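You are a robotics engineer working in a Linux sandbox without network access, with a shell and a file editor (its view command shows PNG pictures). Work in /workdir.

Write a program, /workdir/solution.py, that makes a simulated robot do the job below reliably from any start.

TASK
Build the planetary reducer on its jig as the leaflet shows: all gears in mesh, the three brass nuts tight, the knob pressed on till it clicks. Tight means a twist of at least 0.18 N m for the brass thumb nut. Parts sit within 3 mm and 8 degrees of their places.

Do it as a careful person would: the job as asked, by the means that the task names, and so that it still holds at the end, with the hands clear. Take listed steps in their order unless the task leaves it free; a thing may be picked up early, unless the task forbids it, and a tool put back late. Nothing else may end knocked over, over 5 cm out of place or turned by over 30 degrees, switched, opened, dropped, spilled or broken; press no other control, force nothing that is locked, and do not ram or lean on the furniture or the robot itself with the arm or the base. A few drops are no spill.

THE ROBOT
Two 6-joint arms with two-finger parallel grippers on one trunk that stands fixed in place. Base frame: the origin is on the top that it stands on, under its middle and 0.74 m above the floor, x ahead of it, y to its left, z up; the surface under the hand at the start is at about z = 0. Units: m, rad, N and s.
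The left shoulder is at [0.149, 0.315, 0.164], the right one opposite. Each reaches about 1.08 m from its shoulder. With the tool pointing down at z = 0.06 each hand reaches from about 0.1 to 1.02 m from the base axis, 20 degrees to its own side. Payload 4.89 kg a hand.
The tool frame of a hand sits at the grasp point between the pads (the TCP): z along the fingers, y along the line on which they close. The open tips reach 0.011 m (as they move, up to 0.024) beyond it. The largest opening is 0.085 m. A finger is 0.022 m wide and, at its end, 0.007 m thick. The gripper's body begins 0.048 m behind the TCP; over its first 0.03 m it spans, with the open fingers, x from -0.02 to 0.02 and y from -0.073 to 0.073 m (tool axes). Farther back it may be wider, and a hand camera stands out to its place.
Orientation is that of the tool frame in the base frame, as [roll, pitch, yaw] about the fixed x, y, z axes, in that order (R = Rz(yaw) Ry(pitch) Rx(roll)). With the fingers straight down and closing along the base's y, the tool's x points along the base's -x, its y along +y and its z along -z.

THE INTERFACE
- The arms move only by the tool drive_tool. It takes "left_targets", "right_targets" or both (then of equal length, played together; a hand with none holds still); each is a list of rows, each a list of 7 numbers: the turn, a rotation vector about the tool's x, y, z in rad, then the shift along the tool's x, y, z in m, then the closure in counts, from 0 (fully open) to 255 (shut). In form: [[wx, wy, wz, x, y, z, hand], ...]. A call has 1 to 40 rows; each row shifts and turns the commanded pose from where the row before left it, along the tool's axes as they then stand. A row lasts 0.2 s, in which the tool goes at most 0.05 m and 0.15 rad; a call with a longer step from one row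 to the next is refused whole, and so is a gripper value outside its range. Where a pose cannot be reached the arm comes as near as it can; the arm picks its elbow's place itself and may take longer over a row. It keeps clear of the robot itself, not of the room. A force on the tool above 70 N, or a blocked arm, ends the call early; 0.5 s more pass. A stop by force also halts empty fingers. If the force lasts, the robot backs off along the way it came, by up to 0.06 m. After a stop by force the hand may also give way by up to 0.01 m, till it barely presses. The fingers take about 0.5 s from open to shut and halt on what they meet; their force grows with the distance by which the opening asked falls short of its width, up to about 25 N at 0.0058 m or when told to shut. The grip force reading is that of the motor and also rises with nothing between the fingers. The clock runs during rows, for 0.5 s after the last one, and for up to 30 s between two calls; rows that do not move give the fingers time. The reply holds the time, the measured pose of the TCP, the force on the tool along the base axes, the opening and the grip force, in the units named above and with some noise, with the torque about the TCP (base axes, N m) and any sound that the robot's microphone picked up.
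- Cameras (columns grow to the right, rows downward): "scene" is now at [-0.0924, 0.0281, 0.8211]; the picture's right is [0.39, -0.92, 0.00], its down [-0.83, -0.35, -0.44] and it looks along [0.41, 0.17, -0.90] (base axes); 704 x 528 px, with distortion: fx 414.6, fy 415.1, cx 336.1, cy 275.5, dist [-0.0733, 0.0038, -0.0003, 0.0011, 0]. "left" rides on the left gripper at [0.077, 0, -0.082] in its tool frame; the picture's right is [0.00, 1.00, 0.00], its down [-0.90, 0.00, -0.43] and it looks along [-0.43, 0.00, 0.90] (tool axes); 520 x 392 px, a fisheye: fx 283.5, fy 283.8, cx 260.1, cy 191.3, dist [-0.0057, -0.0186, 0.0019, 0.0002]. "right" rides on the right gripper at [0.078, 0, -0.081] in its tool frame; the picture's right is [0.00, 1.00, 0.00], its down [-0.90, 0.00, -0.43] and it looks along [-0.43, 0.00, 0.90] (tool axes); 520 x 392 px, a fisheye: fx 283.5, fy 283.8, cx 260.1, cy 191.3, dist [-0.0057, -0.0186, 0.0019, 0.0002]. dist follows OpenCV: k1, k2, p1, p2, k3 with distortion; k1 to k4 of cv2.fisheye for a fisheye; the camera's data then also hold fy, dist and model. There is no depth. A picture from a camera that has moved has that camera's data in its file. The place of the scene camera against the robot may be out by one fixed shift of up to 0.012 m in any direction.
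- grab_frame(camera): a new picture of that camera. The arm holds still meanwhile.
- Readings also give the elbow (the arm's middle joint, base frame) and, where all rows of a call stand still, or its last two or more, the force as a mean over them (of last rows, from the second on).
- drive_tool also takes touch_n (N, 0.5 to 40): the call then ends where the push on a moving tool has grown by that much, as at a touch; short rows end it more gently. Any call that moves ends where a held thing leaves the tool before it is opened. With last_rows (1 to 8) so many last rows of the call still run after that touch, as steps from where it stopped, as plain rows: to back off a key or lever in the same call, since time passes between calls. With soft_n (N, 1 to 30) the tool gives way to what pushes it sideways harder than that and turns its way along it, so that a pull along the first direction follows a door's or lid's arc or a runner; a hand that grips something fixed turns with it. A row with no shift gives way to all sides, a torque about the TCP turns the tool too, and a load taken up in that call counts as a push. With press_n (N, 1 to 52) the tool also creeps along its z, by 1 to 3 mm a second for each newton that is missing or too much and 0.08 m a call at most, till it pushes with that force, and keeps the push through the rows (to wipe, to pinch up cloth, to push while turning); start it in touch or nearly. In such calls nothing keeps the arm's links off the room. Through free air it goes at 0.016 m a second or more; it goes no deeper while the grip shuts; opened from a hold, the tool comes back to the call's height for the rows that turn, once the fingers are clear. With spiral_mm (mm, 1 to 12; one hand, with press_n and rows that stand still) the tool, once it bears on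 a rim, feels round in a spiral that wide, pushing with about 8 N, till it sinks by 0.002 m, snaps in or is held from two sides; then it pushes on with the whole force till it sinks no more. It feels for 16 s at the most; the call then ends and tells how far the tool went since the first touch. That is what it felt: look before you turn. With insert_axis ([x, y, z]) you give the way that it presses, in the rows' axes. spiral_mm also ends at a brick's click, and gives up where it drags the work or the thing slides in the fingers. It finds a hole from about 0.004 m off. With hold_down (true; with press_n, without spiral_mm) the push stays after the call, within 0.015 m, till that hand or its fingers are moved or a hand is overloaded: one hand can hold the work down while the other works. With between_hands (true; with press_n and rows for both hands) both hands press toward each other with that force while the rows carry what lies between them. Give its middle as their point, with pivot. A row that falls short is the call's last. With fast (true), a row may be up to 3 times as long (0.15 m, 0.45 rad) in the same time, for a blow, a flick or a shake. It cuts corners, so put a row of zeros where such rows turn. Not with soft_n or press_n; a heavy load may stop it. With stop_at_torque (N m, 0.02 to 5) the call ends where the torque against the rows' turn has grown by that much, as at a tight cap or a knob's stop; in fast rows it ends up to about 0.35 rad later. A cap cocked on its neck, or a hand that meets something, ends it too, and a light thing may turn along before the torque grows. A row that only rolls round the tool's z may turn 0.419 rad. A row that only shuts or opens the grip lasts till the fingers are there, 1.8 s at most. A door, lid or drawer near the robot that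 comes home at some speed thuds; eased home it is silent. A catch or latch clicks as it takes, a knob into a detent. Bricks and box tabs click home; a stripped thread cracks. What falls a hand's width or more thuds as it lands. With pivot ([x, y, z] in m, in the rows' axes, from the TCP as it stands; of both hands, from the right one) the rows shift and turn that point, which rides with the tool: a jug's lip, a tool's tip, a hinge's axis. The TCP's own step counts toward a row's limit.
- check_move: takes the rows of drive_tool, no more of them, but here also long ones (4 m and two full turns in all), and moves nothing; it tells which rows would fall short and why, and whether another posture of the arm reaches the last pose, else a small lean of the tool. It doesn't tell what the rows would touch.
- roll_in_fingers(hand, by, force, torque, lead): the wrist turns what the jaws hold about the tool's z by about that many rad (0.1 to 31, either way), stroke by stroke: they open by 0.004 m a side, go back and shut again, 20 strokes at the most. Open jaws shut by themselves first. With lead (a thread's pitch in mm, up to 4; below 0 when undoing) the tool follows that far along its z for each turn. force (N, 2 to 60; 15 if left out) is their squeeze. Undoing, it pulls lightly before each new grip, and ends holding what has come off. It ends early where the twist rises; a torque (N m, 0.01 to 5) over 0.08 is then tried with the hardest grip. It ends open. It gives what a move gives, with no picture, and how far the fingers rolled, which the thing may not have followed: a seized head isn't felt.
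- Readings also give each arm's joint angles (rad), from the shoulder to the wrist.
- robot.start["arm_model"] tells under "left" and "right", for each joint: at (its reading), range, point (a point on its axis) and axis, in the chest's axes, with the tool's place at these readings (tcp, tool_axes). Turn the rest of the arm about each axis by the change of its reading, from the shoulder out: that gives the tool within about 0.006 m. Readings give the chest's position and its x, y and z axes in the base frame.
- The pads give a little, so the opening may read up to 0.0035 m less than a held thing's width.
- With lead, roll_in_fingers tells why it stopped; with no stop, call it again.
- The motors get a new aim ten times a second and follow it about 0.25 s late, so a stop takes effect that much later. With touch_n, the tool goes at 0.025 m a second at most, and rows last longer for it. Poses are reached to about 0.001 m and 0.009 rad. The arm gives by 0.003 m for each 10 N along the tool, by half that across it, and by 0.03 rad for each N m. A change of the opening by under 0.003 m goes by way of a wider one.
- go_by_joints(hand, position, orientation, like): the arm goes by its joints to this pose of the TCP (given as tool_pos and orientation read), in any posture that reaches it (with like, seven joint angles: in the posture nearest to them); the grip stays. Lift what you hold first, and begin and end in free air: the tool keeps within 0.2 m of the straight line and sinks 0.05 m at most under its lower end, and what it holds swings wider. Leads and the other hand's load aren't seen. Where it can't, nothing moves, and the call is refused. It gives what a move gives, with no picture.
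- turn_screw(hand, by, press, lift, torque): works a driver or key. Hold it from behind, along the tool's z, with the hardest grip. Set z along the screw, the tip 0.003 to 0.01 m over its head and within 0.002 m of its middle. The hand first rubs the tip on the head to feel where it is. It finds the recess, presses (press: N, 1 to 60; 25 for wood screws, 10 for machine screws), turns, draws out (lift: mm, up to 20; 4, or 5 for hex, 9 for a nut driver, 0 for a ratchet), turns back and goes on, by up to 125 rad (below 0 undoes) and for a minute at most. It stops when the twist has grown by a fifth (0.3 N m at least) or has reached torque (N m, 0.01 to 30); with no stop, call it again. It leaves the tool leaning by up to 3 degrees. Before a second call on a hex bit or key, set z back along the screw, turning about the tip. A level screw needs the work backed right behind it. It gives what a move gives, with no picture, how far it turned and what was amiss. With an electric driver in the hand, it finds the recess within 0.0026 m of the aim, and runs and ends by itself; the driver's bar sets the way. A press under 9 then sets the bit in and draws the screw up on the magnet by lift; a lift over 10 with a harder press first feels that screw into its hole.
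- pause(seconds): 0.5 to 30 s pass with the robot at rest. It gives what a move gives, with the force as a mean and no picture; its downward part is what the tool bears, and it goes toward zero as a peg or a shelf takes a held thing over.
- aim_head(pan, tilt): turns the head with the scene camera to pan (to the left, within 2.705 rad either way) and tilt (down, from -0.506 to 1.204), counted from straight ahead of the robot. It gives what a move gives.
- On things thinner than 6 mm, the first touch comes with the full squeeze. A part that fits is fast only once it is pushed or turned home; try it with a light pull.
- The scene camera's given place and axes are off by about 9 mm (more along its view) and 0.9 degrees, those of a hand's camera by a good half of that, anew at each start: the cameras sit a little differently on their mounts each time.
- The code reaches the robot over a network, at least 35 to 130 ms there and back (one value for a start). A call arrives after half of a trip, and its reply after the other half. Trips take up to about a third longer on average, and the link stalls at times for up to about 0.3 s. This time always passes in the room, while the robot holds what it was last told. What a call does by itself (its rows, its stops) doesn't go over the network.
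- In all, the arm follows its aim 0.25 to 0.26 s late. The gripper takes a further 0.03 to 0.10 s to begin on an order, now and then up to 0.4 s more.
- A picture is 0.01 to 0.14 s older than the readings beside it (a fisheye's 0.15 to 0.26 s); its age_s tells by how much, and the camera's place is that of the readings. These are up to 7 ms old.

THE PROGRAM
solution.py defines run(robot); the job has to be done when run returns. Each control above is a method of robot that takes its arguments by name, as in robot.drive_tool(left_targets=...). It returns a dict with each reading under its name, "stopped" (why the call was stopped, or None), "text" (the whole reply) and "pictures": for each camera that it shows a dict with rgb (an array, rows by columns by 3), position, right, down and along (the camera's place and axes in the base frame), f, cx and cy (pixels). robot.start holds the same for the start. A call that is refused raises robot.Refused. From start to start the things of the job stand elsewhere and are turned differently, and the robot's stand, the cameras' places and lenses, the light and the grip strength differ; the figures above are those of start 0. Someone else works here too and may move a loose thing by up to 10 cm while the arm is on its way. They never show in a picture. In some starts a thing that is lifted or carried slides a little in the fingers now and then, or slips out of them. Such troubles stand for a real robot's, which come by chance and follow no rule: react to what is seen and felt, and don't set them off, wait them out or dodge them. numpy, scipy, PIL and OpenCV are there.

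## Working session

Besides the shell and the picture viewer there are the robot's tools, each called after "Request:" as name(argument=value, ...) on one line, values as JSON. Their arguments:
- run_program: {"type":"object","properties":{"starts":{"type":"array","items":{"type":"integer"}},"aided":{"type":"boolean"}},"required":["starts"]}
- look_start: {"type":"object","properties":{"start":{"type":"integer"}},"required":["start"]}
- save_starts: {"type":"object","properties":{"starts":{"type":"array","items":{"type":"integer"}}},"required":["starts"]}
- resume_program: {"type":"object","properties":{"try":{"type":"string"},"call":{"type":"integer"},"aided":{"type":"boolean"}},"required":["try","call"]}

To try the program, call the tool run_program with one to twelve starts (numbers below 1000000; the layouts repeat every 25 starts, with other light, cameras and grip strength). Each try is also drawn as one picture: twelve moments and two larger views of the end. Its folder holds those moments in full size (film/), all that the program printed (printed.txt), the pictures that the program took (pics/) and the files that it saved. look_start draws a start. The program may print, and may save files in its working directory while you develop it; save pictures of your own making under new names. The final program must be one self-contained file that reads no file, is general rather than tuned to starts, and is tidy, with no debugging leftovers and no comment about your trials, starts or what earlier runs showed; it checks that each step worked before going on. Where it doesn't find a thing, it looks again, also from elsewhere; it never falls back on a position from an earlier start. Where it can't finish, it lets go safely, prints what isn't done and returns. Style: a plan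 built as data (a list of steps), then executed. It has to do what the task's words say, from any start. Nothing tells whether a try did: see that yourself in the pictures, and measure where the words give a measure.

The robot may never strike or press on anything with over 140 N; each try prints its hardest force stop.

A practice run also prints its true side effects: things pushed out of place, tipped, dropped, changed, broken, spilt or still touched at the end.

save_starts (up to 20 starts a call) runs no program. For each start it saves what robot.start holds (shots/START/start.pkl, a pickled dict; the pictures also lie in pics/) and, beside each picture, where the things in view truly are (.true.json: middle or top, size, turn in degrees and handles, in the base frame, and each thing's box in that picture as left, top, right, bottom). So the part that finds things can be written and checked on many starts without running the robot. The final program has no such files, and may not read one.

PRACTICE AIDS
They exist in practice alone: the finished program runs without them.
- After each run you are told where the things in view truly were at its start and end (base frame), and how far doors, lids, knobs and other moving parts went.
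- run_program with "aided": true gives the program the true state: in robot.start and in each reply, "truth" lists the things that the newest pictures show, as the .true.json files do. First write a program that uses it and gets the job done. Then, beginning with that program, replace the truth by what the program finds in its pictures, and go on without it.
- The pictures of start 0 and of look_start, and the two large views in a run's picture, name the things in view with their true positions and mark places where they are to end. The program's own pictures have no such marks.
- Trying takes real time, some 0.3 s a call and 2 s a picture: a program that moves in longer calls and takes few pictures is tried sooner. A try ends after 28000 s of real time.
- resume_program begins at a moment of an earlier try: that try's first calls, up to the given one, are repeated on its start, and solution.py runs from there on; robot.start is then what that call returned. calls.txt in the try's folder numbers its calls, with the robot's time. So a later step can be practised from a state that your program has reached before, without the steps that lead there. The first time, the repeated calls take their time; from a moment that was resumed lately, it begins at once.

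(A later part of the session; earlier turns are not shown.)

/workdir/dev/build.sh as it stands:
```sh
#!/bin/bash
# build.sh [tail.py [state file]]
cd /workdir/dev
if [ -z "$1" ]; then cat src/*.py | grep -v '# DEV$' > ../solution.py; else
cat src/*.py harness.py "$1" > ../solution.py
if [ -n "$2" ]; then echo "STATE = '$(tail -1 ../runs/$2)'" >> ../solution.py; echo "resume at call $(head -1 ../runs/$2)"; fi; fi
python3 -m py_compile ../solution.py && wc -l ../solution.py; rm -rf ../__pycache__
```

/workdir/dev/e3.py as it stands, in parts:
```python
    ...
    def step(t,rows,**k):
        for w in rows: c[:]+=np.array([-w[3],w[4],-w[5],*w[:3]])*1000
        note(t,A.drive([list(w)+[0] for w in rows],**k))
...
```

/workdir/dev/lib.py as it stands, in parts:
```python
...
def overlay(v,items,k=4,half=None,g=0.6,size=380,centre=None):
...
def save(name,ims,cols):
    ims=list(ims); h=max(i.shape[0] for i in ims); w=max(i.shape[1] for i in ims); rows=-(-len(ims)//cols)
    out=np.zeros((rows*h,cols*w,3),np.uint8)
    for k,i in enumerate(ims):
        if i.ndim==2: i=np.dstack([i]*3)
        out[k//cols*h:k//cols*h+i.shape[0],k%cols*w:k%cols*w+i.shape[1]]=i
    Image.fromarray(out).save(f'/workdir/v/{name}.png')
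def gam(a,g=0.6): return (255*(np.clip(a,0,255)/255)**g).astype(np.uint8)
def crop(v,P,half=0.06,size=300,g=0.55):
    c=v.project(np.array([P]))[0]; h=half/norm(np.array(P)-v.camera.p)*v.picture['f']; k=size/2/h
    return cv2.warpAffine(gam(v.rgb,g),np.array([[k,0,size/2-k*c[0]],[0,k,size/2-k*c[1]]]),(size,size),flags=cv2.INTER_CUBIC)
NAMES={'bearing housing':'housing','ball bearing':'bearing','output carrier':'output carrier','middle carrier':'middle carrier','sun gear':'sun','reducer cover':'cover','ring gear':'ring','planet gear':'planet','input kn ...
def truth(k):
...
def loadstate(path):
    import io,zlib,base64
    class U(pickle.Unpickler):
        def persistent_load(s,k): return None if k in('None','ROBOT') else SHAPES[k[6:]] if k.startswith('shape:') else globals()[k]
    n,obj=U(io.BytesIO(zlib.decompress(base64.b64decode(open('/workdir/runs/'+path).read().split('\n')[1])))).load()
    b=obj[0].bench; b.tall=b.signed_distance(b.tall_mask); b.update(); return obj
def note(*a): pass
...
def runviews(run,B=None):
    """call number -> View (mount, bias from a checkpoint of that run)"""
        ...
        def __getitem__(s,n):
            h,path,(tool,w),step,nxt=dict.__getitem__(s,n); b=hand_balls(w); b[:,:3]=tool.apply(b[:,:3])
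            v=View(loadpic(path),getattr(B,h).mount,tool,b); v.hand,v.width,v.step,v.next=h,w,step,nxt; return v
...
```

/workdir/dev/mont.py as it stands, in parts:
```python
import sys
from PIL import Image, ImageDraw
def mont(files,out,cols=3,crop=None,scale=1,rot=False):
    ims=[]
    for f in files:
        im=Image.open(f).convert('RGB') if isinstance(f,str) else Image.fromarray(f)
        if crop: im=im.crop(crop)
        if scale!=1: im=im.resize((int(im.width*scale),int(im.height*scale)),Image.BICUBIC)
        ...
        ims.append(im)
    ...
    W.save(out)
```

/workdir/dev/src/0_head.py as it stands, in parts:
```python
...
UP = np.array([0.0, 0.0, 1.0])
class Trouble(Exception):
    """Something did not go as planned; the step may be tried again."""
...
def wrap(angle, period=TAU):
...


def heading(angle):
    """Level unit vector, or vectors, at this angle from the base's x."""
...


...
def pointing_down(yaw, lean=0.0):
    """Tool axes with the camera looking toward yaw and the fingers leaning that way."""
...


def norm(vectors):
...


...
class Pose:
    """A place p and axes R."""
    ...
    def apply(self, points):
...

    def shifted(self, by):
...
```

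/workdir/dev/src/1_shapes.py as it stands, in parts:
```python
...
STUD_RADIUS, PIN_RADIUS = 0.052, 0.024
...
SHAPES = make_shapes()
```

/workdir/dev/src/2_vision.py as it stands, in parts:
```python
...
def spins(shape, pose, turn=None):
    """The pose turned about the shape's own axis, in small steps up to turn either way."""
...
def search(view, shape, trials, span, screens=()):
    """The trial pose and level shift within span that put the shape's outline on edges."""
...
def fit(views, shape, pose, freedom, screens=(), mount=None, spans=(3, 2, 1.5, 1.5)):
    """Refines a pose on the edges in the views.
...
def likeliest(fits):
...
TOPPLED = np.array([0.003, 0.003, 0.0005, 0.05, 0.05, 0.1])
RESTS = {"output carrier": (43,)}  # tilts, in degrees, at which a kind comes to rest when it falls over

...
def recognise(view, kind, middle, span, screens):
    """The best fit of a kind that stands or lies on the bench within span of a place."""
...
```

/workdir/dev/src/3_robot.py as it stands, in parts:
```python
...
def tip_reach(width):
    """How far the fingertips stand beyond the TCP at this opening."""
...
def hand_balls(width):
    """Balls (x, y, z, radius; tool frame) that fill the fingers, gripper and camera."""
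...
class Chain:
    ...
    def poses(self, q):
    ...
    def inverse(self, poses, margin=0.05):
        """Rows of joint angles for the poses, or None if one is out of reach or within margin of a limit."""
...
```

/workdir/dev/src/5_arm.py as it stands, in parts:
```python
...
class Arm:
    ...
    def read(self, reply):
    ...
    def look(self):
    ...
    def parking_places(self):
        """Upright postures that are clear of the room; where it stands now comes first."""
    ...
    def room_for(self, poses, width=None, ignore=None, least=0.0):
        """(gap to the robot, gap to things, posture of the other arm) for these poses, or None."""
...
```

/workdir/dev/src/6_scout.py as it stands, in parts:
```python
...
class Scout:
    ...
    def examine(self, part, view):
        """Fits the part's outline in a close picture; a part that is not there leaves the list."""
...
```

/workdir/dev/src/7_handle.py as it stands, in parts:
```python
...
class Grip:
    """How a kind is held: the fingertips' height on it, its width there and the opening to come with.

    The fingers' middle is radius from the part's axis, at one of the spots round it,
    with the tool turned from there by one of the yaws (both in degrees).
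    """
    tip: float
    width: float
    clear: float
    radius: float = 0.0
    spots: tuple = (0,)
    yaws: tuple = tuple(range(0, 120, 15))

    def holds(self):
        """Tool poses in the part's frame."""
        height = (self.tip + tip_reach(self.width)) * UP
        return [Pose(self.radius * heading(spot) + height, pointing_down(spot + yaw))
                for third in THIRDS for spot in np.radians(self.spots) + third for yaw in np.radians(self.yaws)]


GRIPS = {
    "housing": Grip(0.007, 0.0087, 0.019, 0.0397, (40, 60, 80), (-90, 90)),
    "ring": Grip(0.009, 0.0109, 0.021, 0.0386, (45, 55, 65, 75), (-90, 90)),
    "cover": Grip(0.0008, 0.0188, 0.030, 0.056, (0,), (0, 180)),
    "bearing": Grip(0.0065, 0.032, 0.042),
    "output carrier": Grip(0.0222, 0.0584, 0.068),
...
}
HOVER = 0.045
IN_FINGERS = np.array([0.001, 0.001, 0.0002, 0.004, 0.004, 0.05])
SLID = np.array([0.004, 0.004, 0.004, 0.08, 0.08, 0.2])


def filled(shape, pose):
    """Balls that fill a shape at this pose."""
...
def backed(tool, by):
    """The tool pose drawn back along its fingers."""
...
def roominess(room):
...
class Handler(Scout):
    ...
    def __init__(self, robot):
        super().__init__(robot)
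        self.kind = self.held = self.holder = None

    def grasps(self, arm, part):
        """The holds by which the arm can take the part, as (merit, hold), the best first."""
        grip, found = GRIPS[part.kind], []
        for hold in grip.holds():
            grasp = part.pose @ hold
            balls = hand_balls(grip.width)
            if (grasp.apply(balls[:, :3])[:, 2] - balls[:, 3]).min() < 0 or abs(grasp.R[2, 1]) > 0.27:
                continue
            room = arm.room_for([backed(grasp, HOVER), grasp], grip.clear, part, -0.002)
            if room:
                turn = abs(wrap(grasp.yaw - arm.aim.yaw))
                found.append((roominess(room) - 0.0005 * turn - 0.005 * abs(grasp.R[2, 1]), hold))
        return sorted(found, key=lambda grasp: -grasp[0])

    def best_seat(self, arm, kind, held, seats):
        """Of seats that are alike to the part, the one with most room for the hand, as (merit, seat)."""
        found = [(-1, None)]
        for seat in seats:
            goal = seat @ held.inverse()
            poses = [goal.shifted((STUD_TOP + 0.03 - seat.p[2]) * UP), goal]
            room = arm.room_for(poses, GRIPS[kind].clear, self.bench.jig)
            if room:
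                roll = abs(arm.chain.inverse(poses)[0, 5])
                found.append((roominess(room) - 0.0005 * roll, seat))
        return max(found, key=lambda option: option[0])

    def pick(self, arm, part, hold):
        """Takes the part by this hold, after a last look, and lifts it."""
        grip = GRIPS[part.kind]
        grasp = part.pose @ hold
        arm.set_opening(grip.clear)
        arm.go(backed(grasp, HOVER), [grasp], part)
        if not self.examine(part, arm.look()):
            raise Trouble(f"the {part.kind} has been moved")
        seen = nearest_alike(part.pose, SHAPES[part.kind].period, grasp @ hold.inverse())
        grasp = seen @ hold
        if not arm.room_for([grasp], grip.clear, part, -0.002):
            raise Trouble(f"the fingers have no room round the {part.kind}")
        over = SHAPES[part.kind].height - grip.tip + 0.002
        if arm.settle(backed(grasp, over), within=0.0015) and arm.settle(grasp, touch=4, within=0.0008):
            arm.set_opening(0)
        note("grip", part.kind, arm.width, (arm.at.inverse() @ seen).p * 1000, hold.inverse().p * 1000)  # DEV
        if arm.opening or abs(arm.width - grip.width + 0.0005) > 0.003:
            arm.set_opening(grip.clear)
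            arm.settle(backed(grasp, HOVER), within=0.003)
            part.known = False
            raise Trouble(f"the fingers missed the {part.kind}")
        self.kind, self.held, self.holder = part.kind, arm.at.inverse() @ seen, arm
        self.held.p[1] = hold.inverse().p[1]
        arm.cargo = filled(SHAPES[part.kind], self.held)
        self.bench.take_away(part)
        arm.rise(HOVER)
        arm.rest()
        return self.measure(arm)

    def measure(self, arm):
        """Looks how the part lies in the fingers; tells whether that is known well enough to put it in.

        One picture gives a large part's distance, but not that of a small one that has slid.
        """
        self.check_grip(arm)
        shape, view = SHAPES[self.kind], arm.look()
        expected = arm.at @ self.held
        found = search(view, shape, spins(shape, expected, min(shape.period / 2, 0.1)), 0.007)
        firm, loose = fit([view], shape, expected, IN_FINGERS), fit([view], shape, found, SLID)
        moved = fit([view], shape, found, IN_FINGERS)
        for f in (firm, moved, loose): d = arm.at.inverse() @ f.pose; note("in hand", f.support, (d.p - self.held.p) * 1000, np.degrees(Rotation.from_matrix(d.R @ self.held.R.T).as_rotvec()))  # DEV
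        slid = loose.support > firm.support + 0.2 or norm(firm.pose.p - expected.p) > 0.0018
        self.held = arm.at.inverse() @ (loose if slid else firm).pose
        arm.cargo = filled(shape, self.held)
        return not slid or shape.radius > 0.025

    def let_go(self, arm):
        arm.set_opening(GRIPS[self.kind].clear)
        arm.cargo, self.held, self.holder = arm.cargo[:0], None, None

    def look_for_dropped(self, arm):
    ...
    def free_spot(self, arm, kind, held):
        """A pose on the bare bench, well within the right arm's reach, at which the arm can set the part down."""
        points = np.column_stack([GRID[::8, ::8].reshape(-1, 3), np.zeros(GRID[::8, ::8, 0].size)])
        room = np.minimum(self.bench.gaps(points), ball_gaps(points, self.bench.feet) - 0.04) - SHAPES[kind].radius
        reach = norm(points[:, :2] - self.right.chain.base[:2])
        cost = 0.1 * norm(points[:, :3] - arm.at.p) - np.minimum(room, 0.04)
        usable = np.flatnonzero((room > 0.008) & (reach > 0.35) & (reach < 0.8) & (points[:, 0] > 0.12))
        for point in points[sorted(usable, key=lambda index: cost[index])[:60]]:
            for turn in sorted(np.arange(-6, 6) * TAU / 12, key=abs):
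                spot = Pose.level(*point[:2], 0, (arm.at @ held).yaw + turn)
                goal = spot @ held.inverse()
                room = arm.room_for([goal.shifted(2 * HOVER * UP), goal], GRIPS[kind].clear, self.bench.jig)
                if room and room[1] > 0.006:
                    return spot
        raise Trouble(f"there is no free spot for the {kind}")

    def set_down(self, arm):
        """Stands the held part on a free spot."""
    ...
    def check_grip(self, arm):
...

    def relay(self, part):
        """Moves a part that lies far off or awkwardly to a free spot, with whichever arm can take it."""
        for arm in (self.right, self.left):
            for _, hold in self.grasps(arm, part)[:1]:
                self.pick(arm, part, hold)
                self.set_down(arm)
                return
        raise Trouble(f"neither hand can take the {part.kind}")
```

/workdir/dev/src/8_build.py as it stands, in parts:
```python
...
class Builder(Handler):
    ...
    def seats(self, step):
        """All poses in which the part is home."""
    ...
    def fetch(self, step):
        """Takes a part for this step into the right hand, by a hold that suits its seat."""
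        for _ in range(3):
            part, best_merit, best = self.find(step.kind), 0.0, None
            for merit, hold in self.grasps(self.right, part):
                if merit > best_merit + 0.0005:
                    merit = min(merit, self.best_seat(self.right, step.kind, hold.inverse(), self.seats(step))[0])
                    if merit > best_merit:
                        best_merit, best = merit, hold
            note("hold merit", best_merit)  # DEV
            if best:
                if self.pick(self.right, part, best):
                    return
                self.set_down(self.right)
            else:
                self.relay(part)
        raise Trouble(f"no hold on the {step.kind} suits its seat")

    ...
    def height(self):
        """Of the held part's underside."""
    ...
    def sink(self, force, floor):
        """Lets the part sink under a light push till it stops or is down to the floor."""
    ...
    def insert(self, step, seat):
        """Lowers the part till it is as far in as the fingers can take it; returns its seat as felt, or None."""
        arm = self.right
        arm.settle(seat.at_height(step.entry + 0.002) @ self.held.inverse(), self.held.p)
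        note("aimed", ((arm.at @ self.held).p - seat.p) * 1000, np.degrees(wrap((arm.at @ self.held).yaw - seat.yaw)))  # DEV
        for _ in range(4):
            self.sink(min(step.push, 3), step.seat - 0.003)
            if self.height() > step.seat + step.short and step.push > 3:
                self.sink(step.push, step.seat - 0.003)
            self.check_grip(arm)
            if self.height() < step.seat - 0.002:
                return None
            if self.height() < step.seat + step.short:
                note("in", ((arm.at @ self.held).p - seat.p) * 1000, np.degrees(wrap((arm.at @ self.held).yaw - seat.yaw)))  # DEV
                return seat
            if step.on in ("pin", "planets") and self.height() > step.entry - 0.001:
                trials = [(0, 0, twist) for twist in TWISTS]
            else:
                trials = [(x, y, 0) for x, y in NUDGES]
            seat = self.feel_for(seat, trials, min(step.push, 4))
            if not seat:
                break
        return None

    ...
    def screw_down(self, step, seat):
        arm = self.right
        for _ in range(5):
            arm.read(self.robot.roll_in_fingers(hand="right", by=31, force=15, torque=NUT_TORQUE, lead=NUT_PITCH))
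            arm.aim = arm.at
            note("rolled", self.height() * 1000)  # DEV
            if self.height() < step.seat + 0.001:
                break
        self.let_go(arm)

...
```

```bash
cd /workdir && python3 - <<'E'
p='dev/src/7_handle.py'; s=open(p).read()
old=s[s.index('    def holds(self'):s.index('GRIPS = {')]
s=s.replace(old,'''    def holds(self, lean=0.0):
        """Tool poses in the part's frame; lean turns the tool about the line on which it closes."""
        tip = max(self.tip, 0.001 + 0.011 * abs(np.sin(lean)))
        return [backed(Pose(self.radius * heading(spot) + tip * UP, pointing_down(spot + yaw, lean)), tip_reach(self.width))
                for third in THIRDS for spot in np.radians(self.spots) + third for yaw in np.radians(self.yaws)]


''')
s=s.replace('''HOVER = 0.045
''','''HOVER = 0.045
LEANS = (0.0, 0.25, -0.25, 0.5, -0.5, 0.8, -0.8)
''')
s=s.replace('''SLID = np.array([0.004, 0.004, 0.004, 0.08, 0.08, 0.2])
''','''SLID = np.array([0.0005, 0.0005, 0.001, 0.01, 0.01, 0.03])
ASKEW = np.array([0.004, 0.004, 0.004, 0.08, 0.08, 0.2])
''')
old=s[s.index('    def grasps(self'):s.index('    def best_seat(')]
s=s.replace(old,'''    def grasps(self, arm, part, lean=0.0):
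        """The holds by which the arm can take the part, as (merit, hold), the best first."""
        grip, found = GRIPS[part.kind], []
        balls = hand_balls(grip.width)
        for hold in grip.holds(lean):
            grasp = part.pose @ hold
            lowest = (grasp.apply(balls[:, :3])[:, 2] - balls[:, 3]).min()
            if lowest < 0 or abs(grasp.R[2, 1]) > 0.27 or grasp.R[2, 2] > -0.6:
                continue
            room = arm.room_for([backed(grasp, HOVER), grasp], grip.clear, part, -0.002)
            if room:
                turn = abs(wrap(grasp.yaw - arm.aim.yaw))
                found.append((roominess(room) - 0.0005 * turn - 0.005 * abs(grasp.R[2, 1]), hold))
        return sorted(found, key=lambda grasp: -grasp[0])

''')
old=s[s.index('    def measure(self'):s.index('    def let_go(')]
s=s.replace(old,'''    def measure(self, arm):
        """Looks how the part lies in the fingers; tells whether it is held well enough to be put in."""
        self.check_grip(arm)
        shape, view = SHAPES[self.kind], arm.look()
        expected = arm.at @ self.held
        found = fit([view], shape, expected, IN_FINGERS)
        slid = likeliest(fit([view], shape, expected.shifted(-drop * UP), SLID) for drop in np.arange(-0.004, 0.013, 0.002))
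        if slid.support > found.support + 0.15:
            found = slid
        known = found.support > 0.6
        if not known:
            starts = [spins(shape, expected.shifted(-drop * UP), min(shape.period / 2, 0.2)) for drop in (0, 0.004, 0.008)]
            found = likeliest([found] + [fit([view], shape, search(view, shape, start, 0.008), ASKEW) for start in starts])
            known = found.support > 0.6 and shape.radius > 0.025
        d = arm.at.inverse() @ found.pose; note("in hand", found.support, slid.support, known, (d.p - self.held.p) * 1000, np.degrees(Rotation.from_matrix(d.R @ self.held.R.T).as_rotvec()))  # DEV
        self.held = arm.at.inverse() @ found.pose
        arm.cargo = filled(shape, self.held)
        tips = self.held.inverse().apply(tip_reach(arm.width) * UP)
        return known and tips[2] < GRIPS[self.kind].top - 0.0025

''')
s=s.replace('''    """How a kind is held: the fingertips' height on it, its width there and the opening to come with.
''','''    """How a kind is held: between the heights tip and top, where it has this width; clear is the opening to come with.
''')
s=s.replace("    tip: float\n","    tip: float\n    top: float\n")
for k,a,t in (("housing","0.007","0.017"),("ring","0.009","0.019"),("cover","0.0008","0.008"),("bearing","0.0065","0.013"),("output carrier","0.0222","0.0272"),("middle carrier","0.014","0.019"),("planet","0.007","0.012"),("sun","0.0145","0.023"),("nut","0.007","0.0153"),("knob","0.004","0.0155")):
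    s=s.replace(f'"{k}": Grip({a},',f'"{k}": Grip({a}, {t},')
old=s[s.index('    def relay(self'):]
s=s.replace(old,'''    def relay(self, part):
        """Moves a part that lies far off or awkwardly to a free spot, with whichever arm and lean can take it."""
        options = []
        for lean in LEANS:
            options += [(merit - 0.006 * abs(lean), arm, hold)
                        for arm in (self.right, self.left) for merit, hold in self.grasps(arm, part, lean)[:1]]
            if any(merit > 0.004 for merit, _, _ in options):
                break
        if not options:
            raise Trouble(f"neither hand can take the {part.kind}")
        merit, arm, hold = max(options, key=lambda option: option[0])
        note("relay", arm.name, merit, np.degrees(hold.tilt))  # DEV
        self.pick(arm, part, hold)
        self.set_down(arm)
''')
open(p,'w').write(s)
p='dev/src/8_build.py'; s=open(p).read()
s=s.replace("arm.read(self.robot.roll","arm.read(arm.robot.roll")
open(p,'w').write(s)
E
cat > dev/e1.py <<'E'
from lib import *
ims=[]
for run,k,kind in (('023_start0',1,'bearing'),('023_start2',2,'output carrier'),('023_start3',3,'ring'),('023_start9',2,'output carrier')):
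    B,_=loadstate(f'{run}/state_{k}.b64'); B.holder=None
    L=[l for l in open(f'/workdir/runs/{run}/log.txt') if '# examine' in l][-1]; print(L.strip()[:150])
    _,V=runviews(run,B); v=V[max(V)]
    a=re.findall(r'\[([^\]]*)\]',L); p=np.array([float(x) for x in a[-2].split()])
    part=min([q for q in B.bench.parts if kind in q.may_be],key=lambda q:norm(q.pose.p-p))
    print(B.examine(part,v),part.pose.p.round(3),np.degrees(part.pose.tilt).round())
    for arm in (B.right,B.left):
        t=time.time(); print(arm.name,[(l,len(g),round(g[0][0]*1000,1) if g else None) for l in LEANS for g in [B.grasps(arm,part,l)]],round(time.time()-t,1))
    ims+= [gam(v.rgb)[::,:]]
    print([q[0,0] for q in B.left.parking_places()],[q[0,0] for q in B.right.parking_places()],B.bench.walls)
save('a',ims,2)
E
dev/py e1.py | sed 's/np.float64//g'
```

```text
# examine bearing 1. [0.1881 0.3949 0.    ] {'bearing': 0.85} [0.1881 0.3949 0.    ] [0.0137 0.    ]
True [0.188 0.395 0.   ] 0.0
right [(0.0, 0, None), (0.25, 4, (9.3)), (-0.25, 0, None), (0.5, 3, (2.1)), (-0.5, 0, None), (0.8, 0, None), (-0.8, 1, (0.7))] 3.0
left [(0.0, 0, None), (0.25, 0, None), (-0.25, 0, None), (0.5, 3, (1.9)), (-0.5, 0, None), (0.8, 0, None), (-0.8, 1, (0.9))] 0.7
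[(-0.412), (-0.4), (0.2), (-1.0), (-1.6), (-2.2), (-2.8)] [(0.929), (-0.4), (0.2), (-1.0), (-1.6), (-2.2), (-2.8)] [0.706 0.77 ]
# examine output carrier 1. [0.1561 0.306  0.    ] {'output carrier': 0.84} [0.1561 0.306  0.    ] [-50.41   0.  ]
True [0.156 0.306 0.   ] 0.0
right [(0.0, 0, None), (0.25, 4, (9.5)), (-0.25, 0, None), (0.5, 6, (11.2)), (-0.5, 0, None), (0.8, 5, (9.6)), (-0.8, 8, (10.8))] 4.7
left [(0.0, 0, None), (0.25, 0, None), (-0.25, 0, None), (0.5, 6, (11.2)), (-0.5, 3, (9.6)), (0.8, 6, (10.7)), (-0.8, 7, (11.5))] 1.9
[(-0.4), (-0.4), (0.2), (-1.0)] [(0.888), (-0.4), (0.2), (-1.0), (-1.6), (-2.2), (-2.8)] [0.726 0.676]
# examine ring 1. [0.1703 0.5734 0.    ] {'ring': 0.91} [0.1703 0.5734 0.    ] [-39.18   0.  ]
True [0.17  0.573 0.   ] 0.0
right [(0.0, 0, None), (0.25, 0, None), (-0.25, 0, None), (0.5, 0, None), (-0.5, 0, None), (0.8, 0, None), (-0.8, 0, None)] 0.5
left [(0.0, 0, None), (0.25, 7, (10.9)), (-0.25, 3, (10.5)), (0.5, 9, (11.6)), (-0.5, 10, (11.5)), (0.8, 6, (11.6)), (-0.8, 9, (11.5))] 1.5
[(0.182), (-0.4), (0.2), (-1.0), (-1.6), (-2.2), (-2.8)] [(1.1), (-0.4), (0.2), (-1.0), (-1.6), (-2.2), (-2.8)] [0.71       0.89921705]
# examine output carrier 1. [0.2544 0.3596 0.0049] {'output carrier': 0.85} [0.2544 0.3596 0.0049] [-153.53   43.18]
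True [0.254 0.36  0.005] 43.0
right [(0.0, 0, None), (0.25, 0, None), (-0.25, 0, None), (0.5, 0, None), (-0.5, 0, None), (0.8, 1, (2.3)), (-0.8, 0, None)] 0.5
left [(0.0, 0, None), (0.25, 0, None), (-0.25, 0, None), (0.5, 0, None), (-0.5, 0, None), (0.8, 0, None), (-0.8, 0, None)] 0.1
[(-0.403), (-0.4), (0.2), (-1.0), (-1.6), (-2.2), (-2.8)] [(0.99), (-0.4), (0.2), (-1.0), (-1.6), (-2.2), (-2.8)] [0.712 0.768]
```

View /workdir/v/a.png

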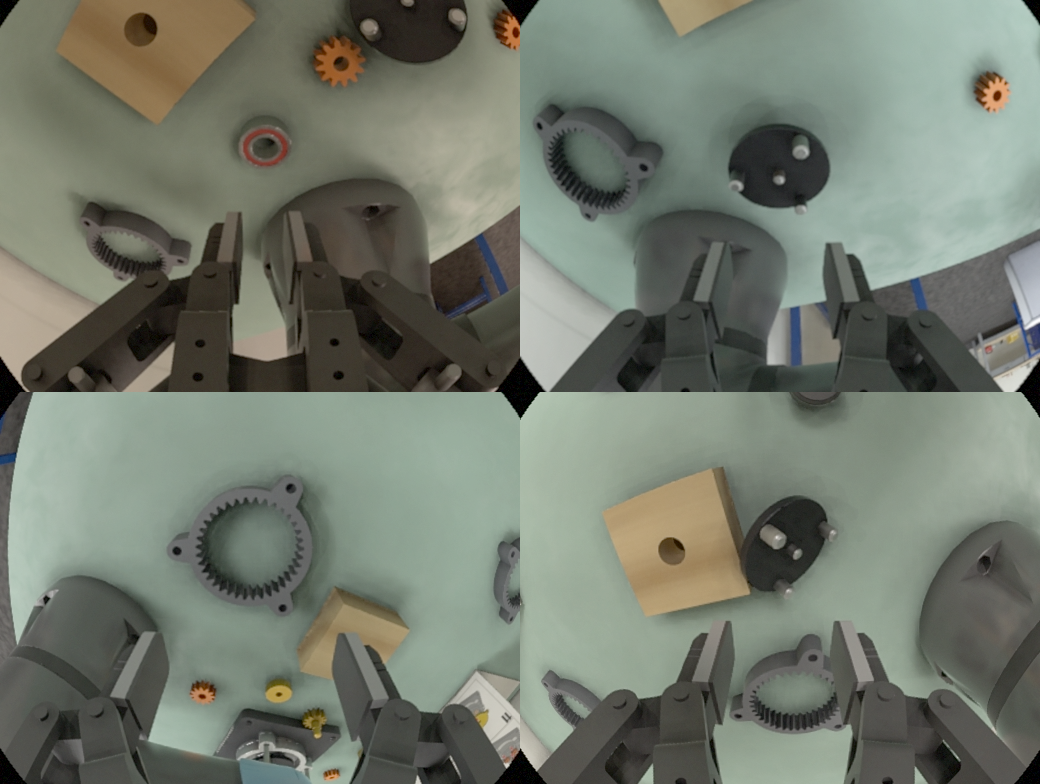

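```bash
cd /workdir && python3 - <<'E'
p='dev/src/7_handle.py'; s=open(p).read()
s=s.replace('''    The fingers' middle is radius from''','''    base is the height of what the fingertips must keep off.  The fingers' middle is radius from''')
s=s.replace('''    yaws: tuple = tuple(range(0, 120, 15))
''','''    yaws: tuple = tuple(range(0, 120, 15))
    base: float = 0.0
''')
s=s.replace("tip = max(self.tip, 0.001 + 0.011 * abs(np.sin(lean)))\n","tip = max(self.tip, self.base + 0.0008 + 0.011 * abs(np.sin(lean)))\n        if tip > self.top - 0.003:\n            return []\n")
s=s.replace('''HOVER = 0.045
''','''BY_A_PIN = {kind: Grip(top + 0.001, top + 0.0098, 0.0078, 0.018, PIN_RADIUS, (0,), (-30, 0, 30, 150, 180, 210), top)
            for kind, top in (("output carrier", 0.0272), ("middle carrier", 0.019))}
Hold = namedtuple("Hold", "merit grip pose")
HOVER = 0.045
''')
old=s[s.index('    def grasps(self'):s.index('    def best_seat(')]
s=s.replace(old,'''    def holds(self, arm, part, grip, lean=0.0):
        """The holds by which the arm can take the part, the best first."""
        balls, found = hand_balls(grip.width), []
        for pose in grip.poses(lean):
            grasp = part.pose @ pose
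            lowest = (grasp.apply(balls[:, :3])[:, 2] - balls[:, 3]).min()
            if lowest < 0 or abs(grasp.R[2, 1]) > 0.4 or grasp.R[2, 2] > -0.6:
                continue
            room = arm.room_for([backed(grasp, HOVER), grasp], grip.clear, part, -0.002)
            if room:
                turn = abs(wrap(grasp.yaw - arm.aim.yaw))
                found.append(Hold(roominess(room) - 0.0005 * turn - 0.008 * abs(grasp.R[2, 1]), grip, pose))
        return sorted(found, key=lambda hold: -hold.merit)

''')
s=s.replace("    def holds(self, lean=0.0):","    def poses(self, lean=0.0):")
s=s.replace("self.kind = self.held = self.holder = None","self.kind = self.grip = self.held = self.holder = None")
s=s.replace('''        grip = GRIPS[part.kind]
        grasp = part.pose @ hold
''','''        _, grip, hold = hold
        grasp = part.pose @ hold
''')
s=s.replace("self.kind, self.held, self.holder = part.kind, arm.at.inverse() @ seen, arm","self.kind, self.grip, self.held, self.holder = part.kind, grip, arm.at.inverse() @ seen, arm")
s=s.replace("GRIPS[self.kind].","self.grip.")
s=s.replace("room = arm.room_for([goal.shifted(2 * HOVER * UP), goal], GRIPS[kind].clear,","room = arm.room_for([goal.shifted(2 * HOVER * UP), goal], self.grip.clear,")
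old=s[s.index('        options = []\n        for lean in LEANS'):]
s=s.replace(old,'''        options = []
        for lean in LEANS:
            for rank, grip in enumerate(grips[part.kind] for grips in (GRIPS, BY_A_PIN) if part.kind in grips):
                options += [(hold.merit - 0.006 * abs(lean) - 0.003 * rank, arm, hold)
                            for arm in (self.right, self.left) for hold in self.holds(arm, part, grip, lean)[:1]]
            if any(merit > 0.004 for merit, _, _ in options):
                break
        if not options:
            raise Trouble(f"neither hand can take the {part.kind}")
        merit, arm, hold = max(options, key=lambda option: option[0])
        note("relay", arm.name, merit, np.degrees(hold.pose.tilt), hold.grip.width)  # DEV
        self.pick(arm, part, hold)
        self.set_down(arm)
''')
open(p,'w').write(s)
p='dev/src/8_build.py'; s=open(p).read()
s=s.replace('''            for merit, hold in self.grasps(self.right, part):
                if merit > best_merit + 0.0005:
                    merit = min(merit, self.best_seat(self.right, step.kind, hold.inverse(), self.seats(step))[0])
''','''            for hold in self.holds(self.right, part, GRIPS[step.kind]) if part.pose.tilt < 0.1 else []:
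                if hold.merit > best_merit + 0.0005:
                    merit = min(hold.merit, self.best_seat(self.right, step.kind, hold.pose.inverse(), self.seats(step))[0])
''')
s=s.replace('''        for _ in range(4):
            self.sink(min(step.push, 3), step.seat - 0.003)
            if self.height() > step.seat + step.short and step.push > 3:
                self.sink(step.push, step.seat - 0.003)
            self.check_grip(arm)
''','''        for _ in range(4):
            self.sink(min(step.push, 3), step.seat - 0.003)
            if self.height() > step.seat + step.short and step.push > 3:
                self.sink(step.push, step.seat - 0.003)
            self.check_grip(arm)
            if self.height() > step.seat + step.short:
                self.measure(arm)
''')
open(p,'w').write(s)
p='dev/src/2_vision.py'; s=open(p).read()
s=s.replace('RESTS = {"output carrier": (43,)}  # tilts, in degrees, at which a kind comes to rest when it falls over','# The tilts, in degrees, at which a kind comes to rest when it falls over.\nRESTS = {"output carrier": (43,), "middle carrier": (40,), "nut": (40,)}')
open(p,'w').write(s)
E
cat > dev/e1.py <<'E'
from lib import *
for run,k,kind in (('023_start9',2,'output carrier'),):
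    B,_=loadstate(f'{run}/state_{k}.b64'); B.holder=None
    L=[l for l in open(f'/workdir/runs/{run}/log.txt') if '# examine' in l][-1]
    _,V=runviews(run,B); v=V[max(V)]
    a=re.findall(r'\[([^\]]*)\]',L); p=np.array([float(x) for x in a[-2].split()])
    part=min([q for q in B.bench.parts if kind in q.may_be],key=lambda q:norm(q.pose.p-p))
    print(B.examine(part,v),part.pose.p.round(3),np.degrees(part.pose.tilt).round())
    for arm in (B.right,B.left):
      for G in (GRIPS,BY_A_PIN):
        print(arm.name,[(l,len(g),float(round(g[0][0]*1000,1)) if g else None) for l in LEANS for g in [B.holds(arm,part,G[kind],l)]])
E
dev/py e1.py; dev/build.sh t_run.py 023_start1/state_14.b64
```

```text
True [0.254 0.36  0.005] 43.0
right [(0.0, 0, None), (0.25, 0, None), (-0.25, 0, None), (0.5, 0, None), (-0.5, 0, None), (0.8, 2, 1.9), (-0.8, 0, None)]
right [(0.0, 0, None), (0.25, 0, None), (-0.25, 0, None), (0.5, 0, None), (-0.5, 0, None), (0.8, 0, None), (-0.8, 0, None)]
left [(0.0, 0, None), (0.25, 0, None), (-0.25, 0, None), (0.5, 0, None), (-0.5, 0, None), (0.8, 0, None), (-0.8, 0, None)]
left [(0.0, 0, None), (0.25, 0, None), (-0.25, 0, None), (0.5, 0, None), (-0.5, 0, None), (0.8, 0, None), (-0.8, 0, None)]
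resume at call 417
1800 ../solution.py
```

Request:
resume_program(try="023_start1", call=417)

```text
start 1: the program ran to its end; ended at 2182 s after 381 calls; force stops 0; side effects: none; picture: runs/024_start1/film.png
truly, at the start (base frame, m): bearing housing middle [0.424, 0.307, 0.009], turned -81.0 degrees; ball bearing middle [0.389, 0.161, 0.007], turned -144.0 degrees; output carrier middle [0.206, 0.241, 0.019], turned -43.0 degrees; middle carrier middle [0.438, 0.084, 0.015], turned -178.0 degrees; sun gear middle [0.292, -0.086, 0.017], turned 36.0 degrees; reducer cover middle [0.509, -0.142, 0.004], turned 160.0 degrees; ring gear middle [0.444, 0.536, 0.01], turned 179.0 degrees; planet gear middle [0.307, 0.017, 0.006], turned -82.0 degrees; planet gear middle [0.278, 0.093, 0.006], turned -170.0 degrees; planet gear middle [0.101, -0.119, 0.006], turned -68.0 degrees; ring gear middle [0.253, 0.564, 0.01], turned -22.0 degrees; planet gear middle [0.127, 0.08, 0.006], turned 169.0 degrees; planet gear middle [0.328, 0.095, 0.006], turned 41.0 degrees; planet gear middle [0.199, 0.014, 0.006], turned 127.0 degrees; input knob middle [0.191, 0.103, 0.009], turned -40.0 degrees; brass thumb nut middle [0.331, 0.275, 0.008], turned -139.0 degrees
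truly, at the end (base frame, m): bearing housing middle [0.289, 0.187, 0.023], turned 30.0 degrees; sun gear middle [0.294, 0.18, 0.072], turned 153.0 degrees; reducer cover middle [0.289, 0.174, 0.073], turned 150.0 degrees; ring gear middle [0.301, 0.18, 0.06], turned -90.0 degrees; ring gear middle [0.289, 0.187, 0.041], turned 30.0 degrees; input knob middle [0.191, 0.103, 0.009], turned -40.0 degrees; brass thumb nut middle [0.345, 0.18, 0.085], turned -141.0 degrees; brass thumb nut middle [0.267, 0.135, 0.084], turned 46.0 degrees; brass thumb nut middle [0.267, 0.225, 0.085], turned 40.0 degrees
knob: no knob was found
knob: no knob was found
knob: no knob was found
knob: no knob was found
knob: no knob was found
knob: no knob was found
Stopped: the knob could not be put in.  Not done: knob.
```

```bash
cd /workdir; dev/lg 024 'STEP 14' 150 330 | grep -v "examine\|hold merit\|S} p\|{1} p\|{2} p\|# grip\|checkpoint" | sed 's/^[0-9]* t//' | cut -c1-330
```

```text
 # STEP 14 nut
852.4 {15} p[338.7 297.5 88.2] o[0.2 -112.7] F[-0.25 -0.14 -0.09] T[-0.04 0.0 0.0] w0.0303 
856.9 {10} p[330.9 274.6 75.4] o[0.3 -103.1] F[0.18 -0.05 0.07] T[0.0 0.0 0.01] w0.0361 
 # in hand 0.89 0.92 True [0.2459 0.2728 0.1074] [-0.0391 -0.0045 0.0056]
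869.0 {15} p[343.5 180.9 139.3] o[0.4 -134.8] F[-0.06 0.13 -0.49] T[-0.02 0.01 0.0] w0.0248 
 # in hand 0.86 0.89 True [-0.1051 -0.1801 0.0123] [-0.0303 -0.0339 -0.0105]
 # aimed [ 0.32 0.45 10.08] 0.09
874.8 {10 P3} p[344.9 180.2 114.6] o[0.4 -134.8] F[-0.22 -0.54 1.66] T[-0.04 0.03 0.01] w0.0248 
 # pressed 83.28 [-0.9 -1.2 3. ]
876.8 {7 P3} p[344.9 180.2 114.6] o[0.4 -134.8] F[-0.13 -0.32 2.64] T[-0.08 0.0 0.03] w0.0248 
 # pressed 83.28 [ 0.2 -0.8 2.4]
 # in [0.02 0.25 6.28] 0.09
936.6 roll_in_fingers {hand: right by: 31 force: 15 torque: 0.27 lead: 1.0} p[344.9 180.6 111.8] o[0.1 84.5] F[0.02 -0.15 -0.09] T[0.01 0.0 -0.04] w0.0378 fingers rolled: 18.151 / strokes: 7
 # rolled 80.48
1005.0 roll_in_fingers {hand: right by: 31 force: 15 torque: 0.27 lead: 1.0} p[345.1 179.7 108.9] o[0.1 84.0] F[-0.07 0.18 0.14] T[0.02 -0.04 0.02] w0.0378 fingers rolled: 18.85 / strokes: 7
 # rolled 77.58
 # check 0.91 [ 0.1095 -0.3439 0.0367] [ 0.0438 -0.0063]
 # STEP 15 nut
1012.2 {12} p[460.4 167.6 88.4] o[-0.1 90.2] F[0.01 0.03 -0.05] T[-0.02 0.02 -0.05] w0.0355 
1017.6 {15} p[460.2 192.0 75.9] o[0.2 137.4] F[-0.11 -0.09 0.13] T[0.0 0.03 0.02] w0.0355 
 # in hand 0.92 0.92 True [-0.4648 0.3114 0.0684] [ 0.0265 0.0336 -0.0035]
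1033.1 {26} p[265.6 224.5 141.6] o[0.2 -105.0] F[0.37 0.08 -0.4] T[-0.01 -0.03 0.0] w0.0252 
 # in hand 0.9 0.9 True [-0.2853 0.1589 0.0063] [ 0.0028 -0.0483 -0.0133]
 # aimed [-0.42 0.43 10.23] -0.09
1040.4 {11 P3} p[267.1 225.3 113.5] o[0.1 -105.0] F[-0.24 -0.33 1.65] T[-0.03 0.1 -0.05] w0.0252 
 # pressed 82.93 [-0.2 -1. 2. ]
1042.4 {7 P3} p[267.2 225.3 113.5] o[0.1 -105.1] F[-0.06 -0.34 2.6] T[-0.06 0.13 -0.01] w0.0252 
 # pressed 82.93 [-0.8 -0.7 3. ]
 # in [-0.19 0.82 5.93] -0.15
1103.3 roll_in_fingers {hand: right by: 31 force: 15 torque: 0.27 lead: 1.0} p[267.1 225.6 109.6] o[0.5 85.1] F[0.04 0.14 0.11] T[0.01 -0.01 -0.02] w0.038 fingers rolled: 18.675 / strokes: 7
 # rolled 79.03
1172.0 roll_in_fingers {hand: right by: 31 force: 15 torque: 0.27 lead: 1.0} p[267.1 225.6 108.2] o[0.3 85.3] F[-0.25 -0.02 -0.07] T[-0.03 0.01 0.0] w0.038 fingers rolled: 18.85 / strokes: 7
 # rolled 77.62
 # check 0.9 [ 0.0922 -0.4254 0.0808] [ 0.0275 -0.0029]
 # STEP 16 nut
1179.4 {13} p[206.5 384.0 86.4] o[0.1 112.4] F[0.14 0.2 -0.02] T[0.01 0.0 -0.01] w0.036 
 # relay right 0.01 14.32 0.03
1191.2 {40} p[217.5 402.8 130.5] o[14.0 -13.3] F[-0.6 0.1 -0.1] T[-0.02 0.01 0.02] w0.036 
1192.8 {5} p[216.6 403.5 72.7] o[14.0 -13.3] F[-0.5 0.08 -0.17] T[0.01 -0.03 0.01] w0.036 
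 # in hand 0.91 0.91 True [-0.6813 0.2099 0.0603] [ 0.0062 -0.06 -0.008 ]
1204.0 {11} p[203.7 310.8 74.2] o[13.5 -13.3] F[0.26 0.18 -0.7] T[0.03 -0.02 0.02] w0.0251 
 # in hand 0.97 0.97 True [ 0.0753 0.2773 -0.0934] [ 0.0373 -0.0504 -0.0872]
1221.0 {40} p[310.8 -384.1 673.3] o[0.5 157.3] F[-0.42 -0.41 -0.25] T[0.01 -0.01 0.0] w0.0367 
1226.2 {left: 23} p[35.0 674.3 673.8] o[0.3 -53.5] F[-0.27 -0.19 0.44] T[0.01 0.01 -0.02] w0.0207 
1234.8 {40} p[173.2 321.8 87.4] o[-0.2 -22.4] F[-0.2 -0.3 -0.3] T[0.01 0.04 0.01] w0.0367 
1236.2 {4} p[173.5 321.8 87.6] o[-0.2 -22.4] F[-0.08 0.2 0.03] T[0.0 -0.01 0.0] w0.0367 
1240.7 {9} p[196.5 313.0 76.7] o[-0.2 -15.9] F[0.02 -0.01 -0.05] T[0.0 0.03 -0.02] w0.0367 
 # in hand 0.87 0.9 True [-0.1936 0.0402 0.097 ] [0.0035 0.0194 0.0002]
1255.2 {26} p[268.7 135.0 144.5] o[-0.2 -134.0] F[0.09 0.36 -0.48] T[0.01 -0.02 0.01] w0.0252 
 # in hand 0.86 0.86 True [-0.0933 0.2671 -0.0166] [ 0.0062 -0.0197 -0.0284]
 # aimed [-0.07 -0.37 10.12] -0.38
1261.2 {10 P3} p[266.7 134.7 113.9] o[0.2 -135.0] F[-0.1 2.2 1.6] T[0.01 0.03 0.0] w0.0252 
 # pressed 82.82 [-1.8 3.5 1.9]
1263.2 {7 P3} p[266.7 134.7 113.9] o[0.2 -135.0] F[-0.17 3.43 1.97] T[-0.01 -0.02 -0.03] w0.0252 
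 # pressed 82.82 [-0.4 2.7 1.8]
 # in [-0.27 0.17 5.82] -0.38
1322.6 roll_in_fingers {hand: right by: 31 force: 15 torque: 0.27 lead: 1.0} p[266.9 134.8 111.1] o[0.5 84.9] F[-0.15 0.13 0.01] T[-0.02 0.02 -0.02] w0.0379 fingers rolled: 18.151 / strokes: 7
 # rolled 80.03
1382.2 roll_in_fingers {hand: right by: 31 force: 15 torque: 0.27 lead: 1.0} p[267.1 135.1 109.6] o[0.4 85.1] F[0.08 -0.05 -0.06] T[-0.02 0.0 0.0] w0.0379 fingers rolled: 15.708 / strokes: 6
 # rolled 78.52
1414.7 roll_in_fingers {hand: right by: 31 force: 15 torque: 0.27 lead: 1.0} p[266.7 135.0 108.3] o[-0.5 -119.3] F[0.04 0.03 0.05] T[0.03 0.0 -0.01] w0.0379 fingers rolled: 4.084 / strokes: 4 / stopped: the twist at the wrist rose to the torque asked for
 # rolled 77.22
 # check 0.91 [-0.5199 0.1943 0.0088] [ 0.0009 -0.0002]
 # STEP 17 knob
1421.6 {11} p[203.5 124.9 89.0] o[-0.2 -112.7] F[0.04 -0.09 -0.35] T[-0.02 -0.01 0.03] w0.0365 
1428.0 {12} p[185.6 90.1 205.7] o[-0.3 -112.8] F[0.09 -0.07 0.19] T[0.02 0.0 0.02] w0.0365 
1435.8 {29} p[313.7 -381.0 672.9] o[-0.1 156.9] F[-0.64 0.27 -0.14] T[-0.01 0.0 0.03] w0.0365 
1442.1 {left: 29} p[199.5 543.1 94.2] o[17.4 -44.6] F[0.05 -0.15 -0.06] T[-0.04 -0.01 0.01] w0.0207 
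1453.1 {40} p[-69.2 -166.8 102.4] o[0.1 67.2] F[-0.4 0.5 0.2] T[0.01 0.03 0.02] w0.0365 
1454.5 {4} p[-68.0 -167.4 87.5] o[0.1 67.2] F[0.2 0.05 -0.03] T[0.0 0.02 0.03] w0.0365 
1463.6 {left: 25} p[313.7 381.5 672.4] o[0.1 -156.5] F[-0.46 -0.45 0.4] T[0.0 -0.02 0.01] w0.0207 
1472.2 {40} p[199.3 124.7 89.3] o[-0.1 -112.6] F[0.34 0.25 -0.12] T[0.01 -0.01 -0.02] w0.0365 
1479.6 {12} p[180.9 86.4 203.4] o[-0.2 -112.6] F[-0.36 -0.13 0.42] T[-0.02 0.01 -0.04] w0.0365 
1484.6 {left: 20} p[380.3 420.8 303.0] o[0.1 -89.4] F[0.03 -0.41 -0.38] T[0.01 -0.04 0.02] w0.0207 
1488.1 {left: 11} p[376.2 503.3 302.6] o[17.4 -89.3] F[0.01 0.2 0.0] T[0.01 -0.02 0.03] w0.0207 
1491.8 {left: 13} p[278.0 521.4 300.7] o[17.2 -53.2] F[-0.19 0.02 -0.04] T[-0.03 -0.01 0.02] w0.0207 
1498.0 {25} p[325.7 -330.0 299.9] o[-0.1 -90.1] F[-0.33 -0.01 0.08] T[-0.01 0.0 0.0] w0.0365 
1502.2 {15} p[327.9 -130.7 297.8] o[-0.1 -90.1] F[-0.11 0.58 0.07] T[0.03 -0.01 0.02] w0.0365 
1506.4 {14} p[329.7 67.7 300.0] o[-0.1 -90.1] F[0.19 0.37 -0.04] T[-0.01 0.0 -0.01] w0.0365 
1510.6 {14} p[330.8 269.5 299.5] o[-0.1 -90.1] F[-0.1 0.13 -0.05] T[0.04 0.01 0.01] w0.0365 
1515.2 {17} p[240.3 98.9 298.4] o[5.7 -25.6] F[0.13 -0.19 -0.15] T[0.0 0.01 0.0] w0.0365 
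1519.1 {left: 14} p[337.5 461.5 299.3] o[0.2 -89.4] F[0.19 -0.18 -0.05] T[-0.02 0.0 0.0] w0.0207 
```

```bash
cd /workdir; dev/lg 024 'STEP 17' 400 250 | grep examine | head -8; grep -h "rose to\|fingers rolled" runs/024_start1/log.txt | tail -1 | sed 's/.*w0/w0/'; cat > dev/e1.py <<'E'
from lib import *
B,V=runviews('024_start1')
ns=[n for n in sorted(V) if 'knob' in dict.__getitem__(V,n)[-1] or 'output' in dict.__getitem__(V,n)[-1]]
ims=[]
for n in ns:
    v=V[n]
    if norm(v.tool.p[:2]-[0.19,0.1])>0.08: continue
    f=recognise(v,'knob',np.array([0.191,0.103,0.009]),0.015,[])
    print(n,f.pose.p.round(4),round(f.support,2)); ims+=[crop(v,f.pose.p+0.008*UP,0.025,380),overlay(v,[(SHAPES['knob'],f.pose)])]
    if len(ims)>=4: break
save('a',ims,4)
E
dev/py e1.py
```

```text
 # examine knob 1. [0.192 0.1042 0. ] {'knob': 0.58, 'output carrier': 0.28}
 # examine knob 0.52 [0.1995 0.5419 0. ] {'knob': 0.0, 'output carrier': 0.01}
 # examine knob 0.51 [-0.0587 -0.1454 0. ] {'knob': 0.09, 'output carrier': 0.21}
 # examine knob 1. [0.1905 0.1018 0. ] {'knob': 0.55, 'output carrier': 0.28}
 # examine knob 0.35 [0.7153 0.496 0. ] {'knob': 0.17, 'output carrier': 0.29}
 # examine knob 0.35 [ 0.7156 -0.4305 0. ] {'knob': 0.24, 'output carrier': 0.29}
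 # examine knob 1. [0.1931 0.1043 0. ] {'knob': 0.55, 'output carrier': 0.28}
 # examine knob 1. [0.1913 0.1019 0. ] {'knob': 0.53, 'output carrier': 0.23}
w0.0379 fingers rolled: 4.084 / strokes: 4 / stopped: the twist at the wrist rose to the torque asked for
512 [0.1914 0.1032 0.    ] 0.58
523 [0.1912 0.1032 0.    ] 0.56
```

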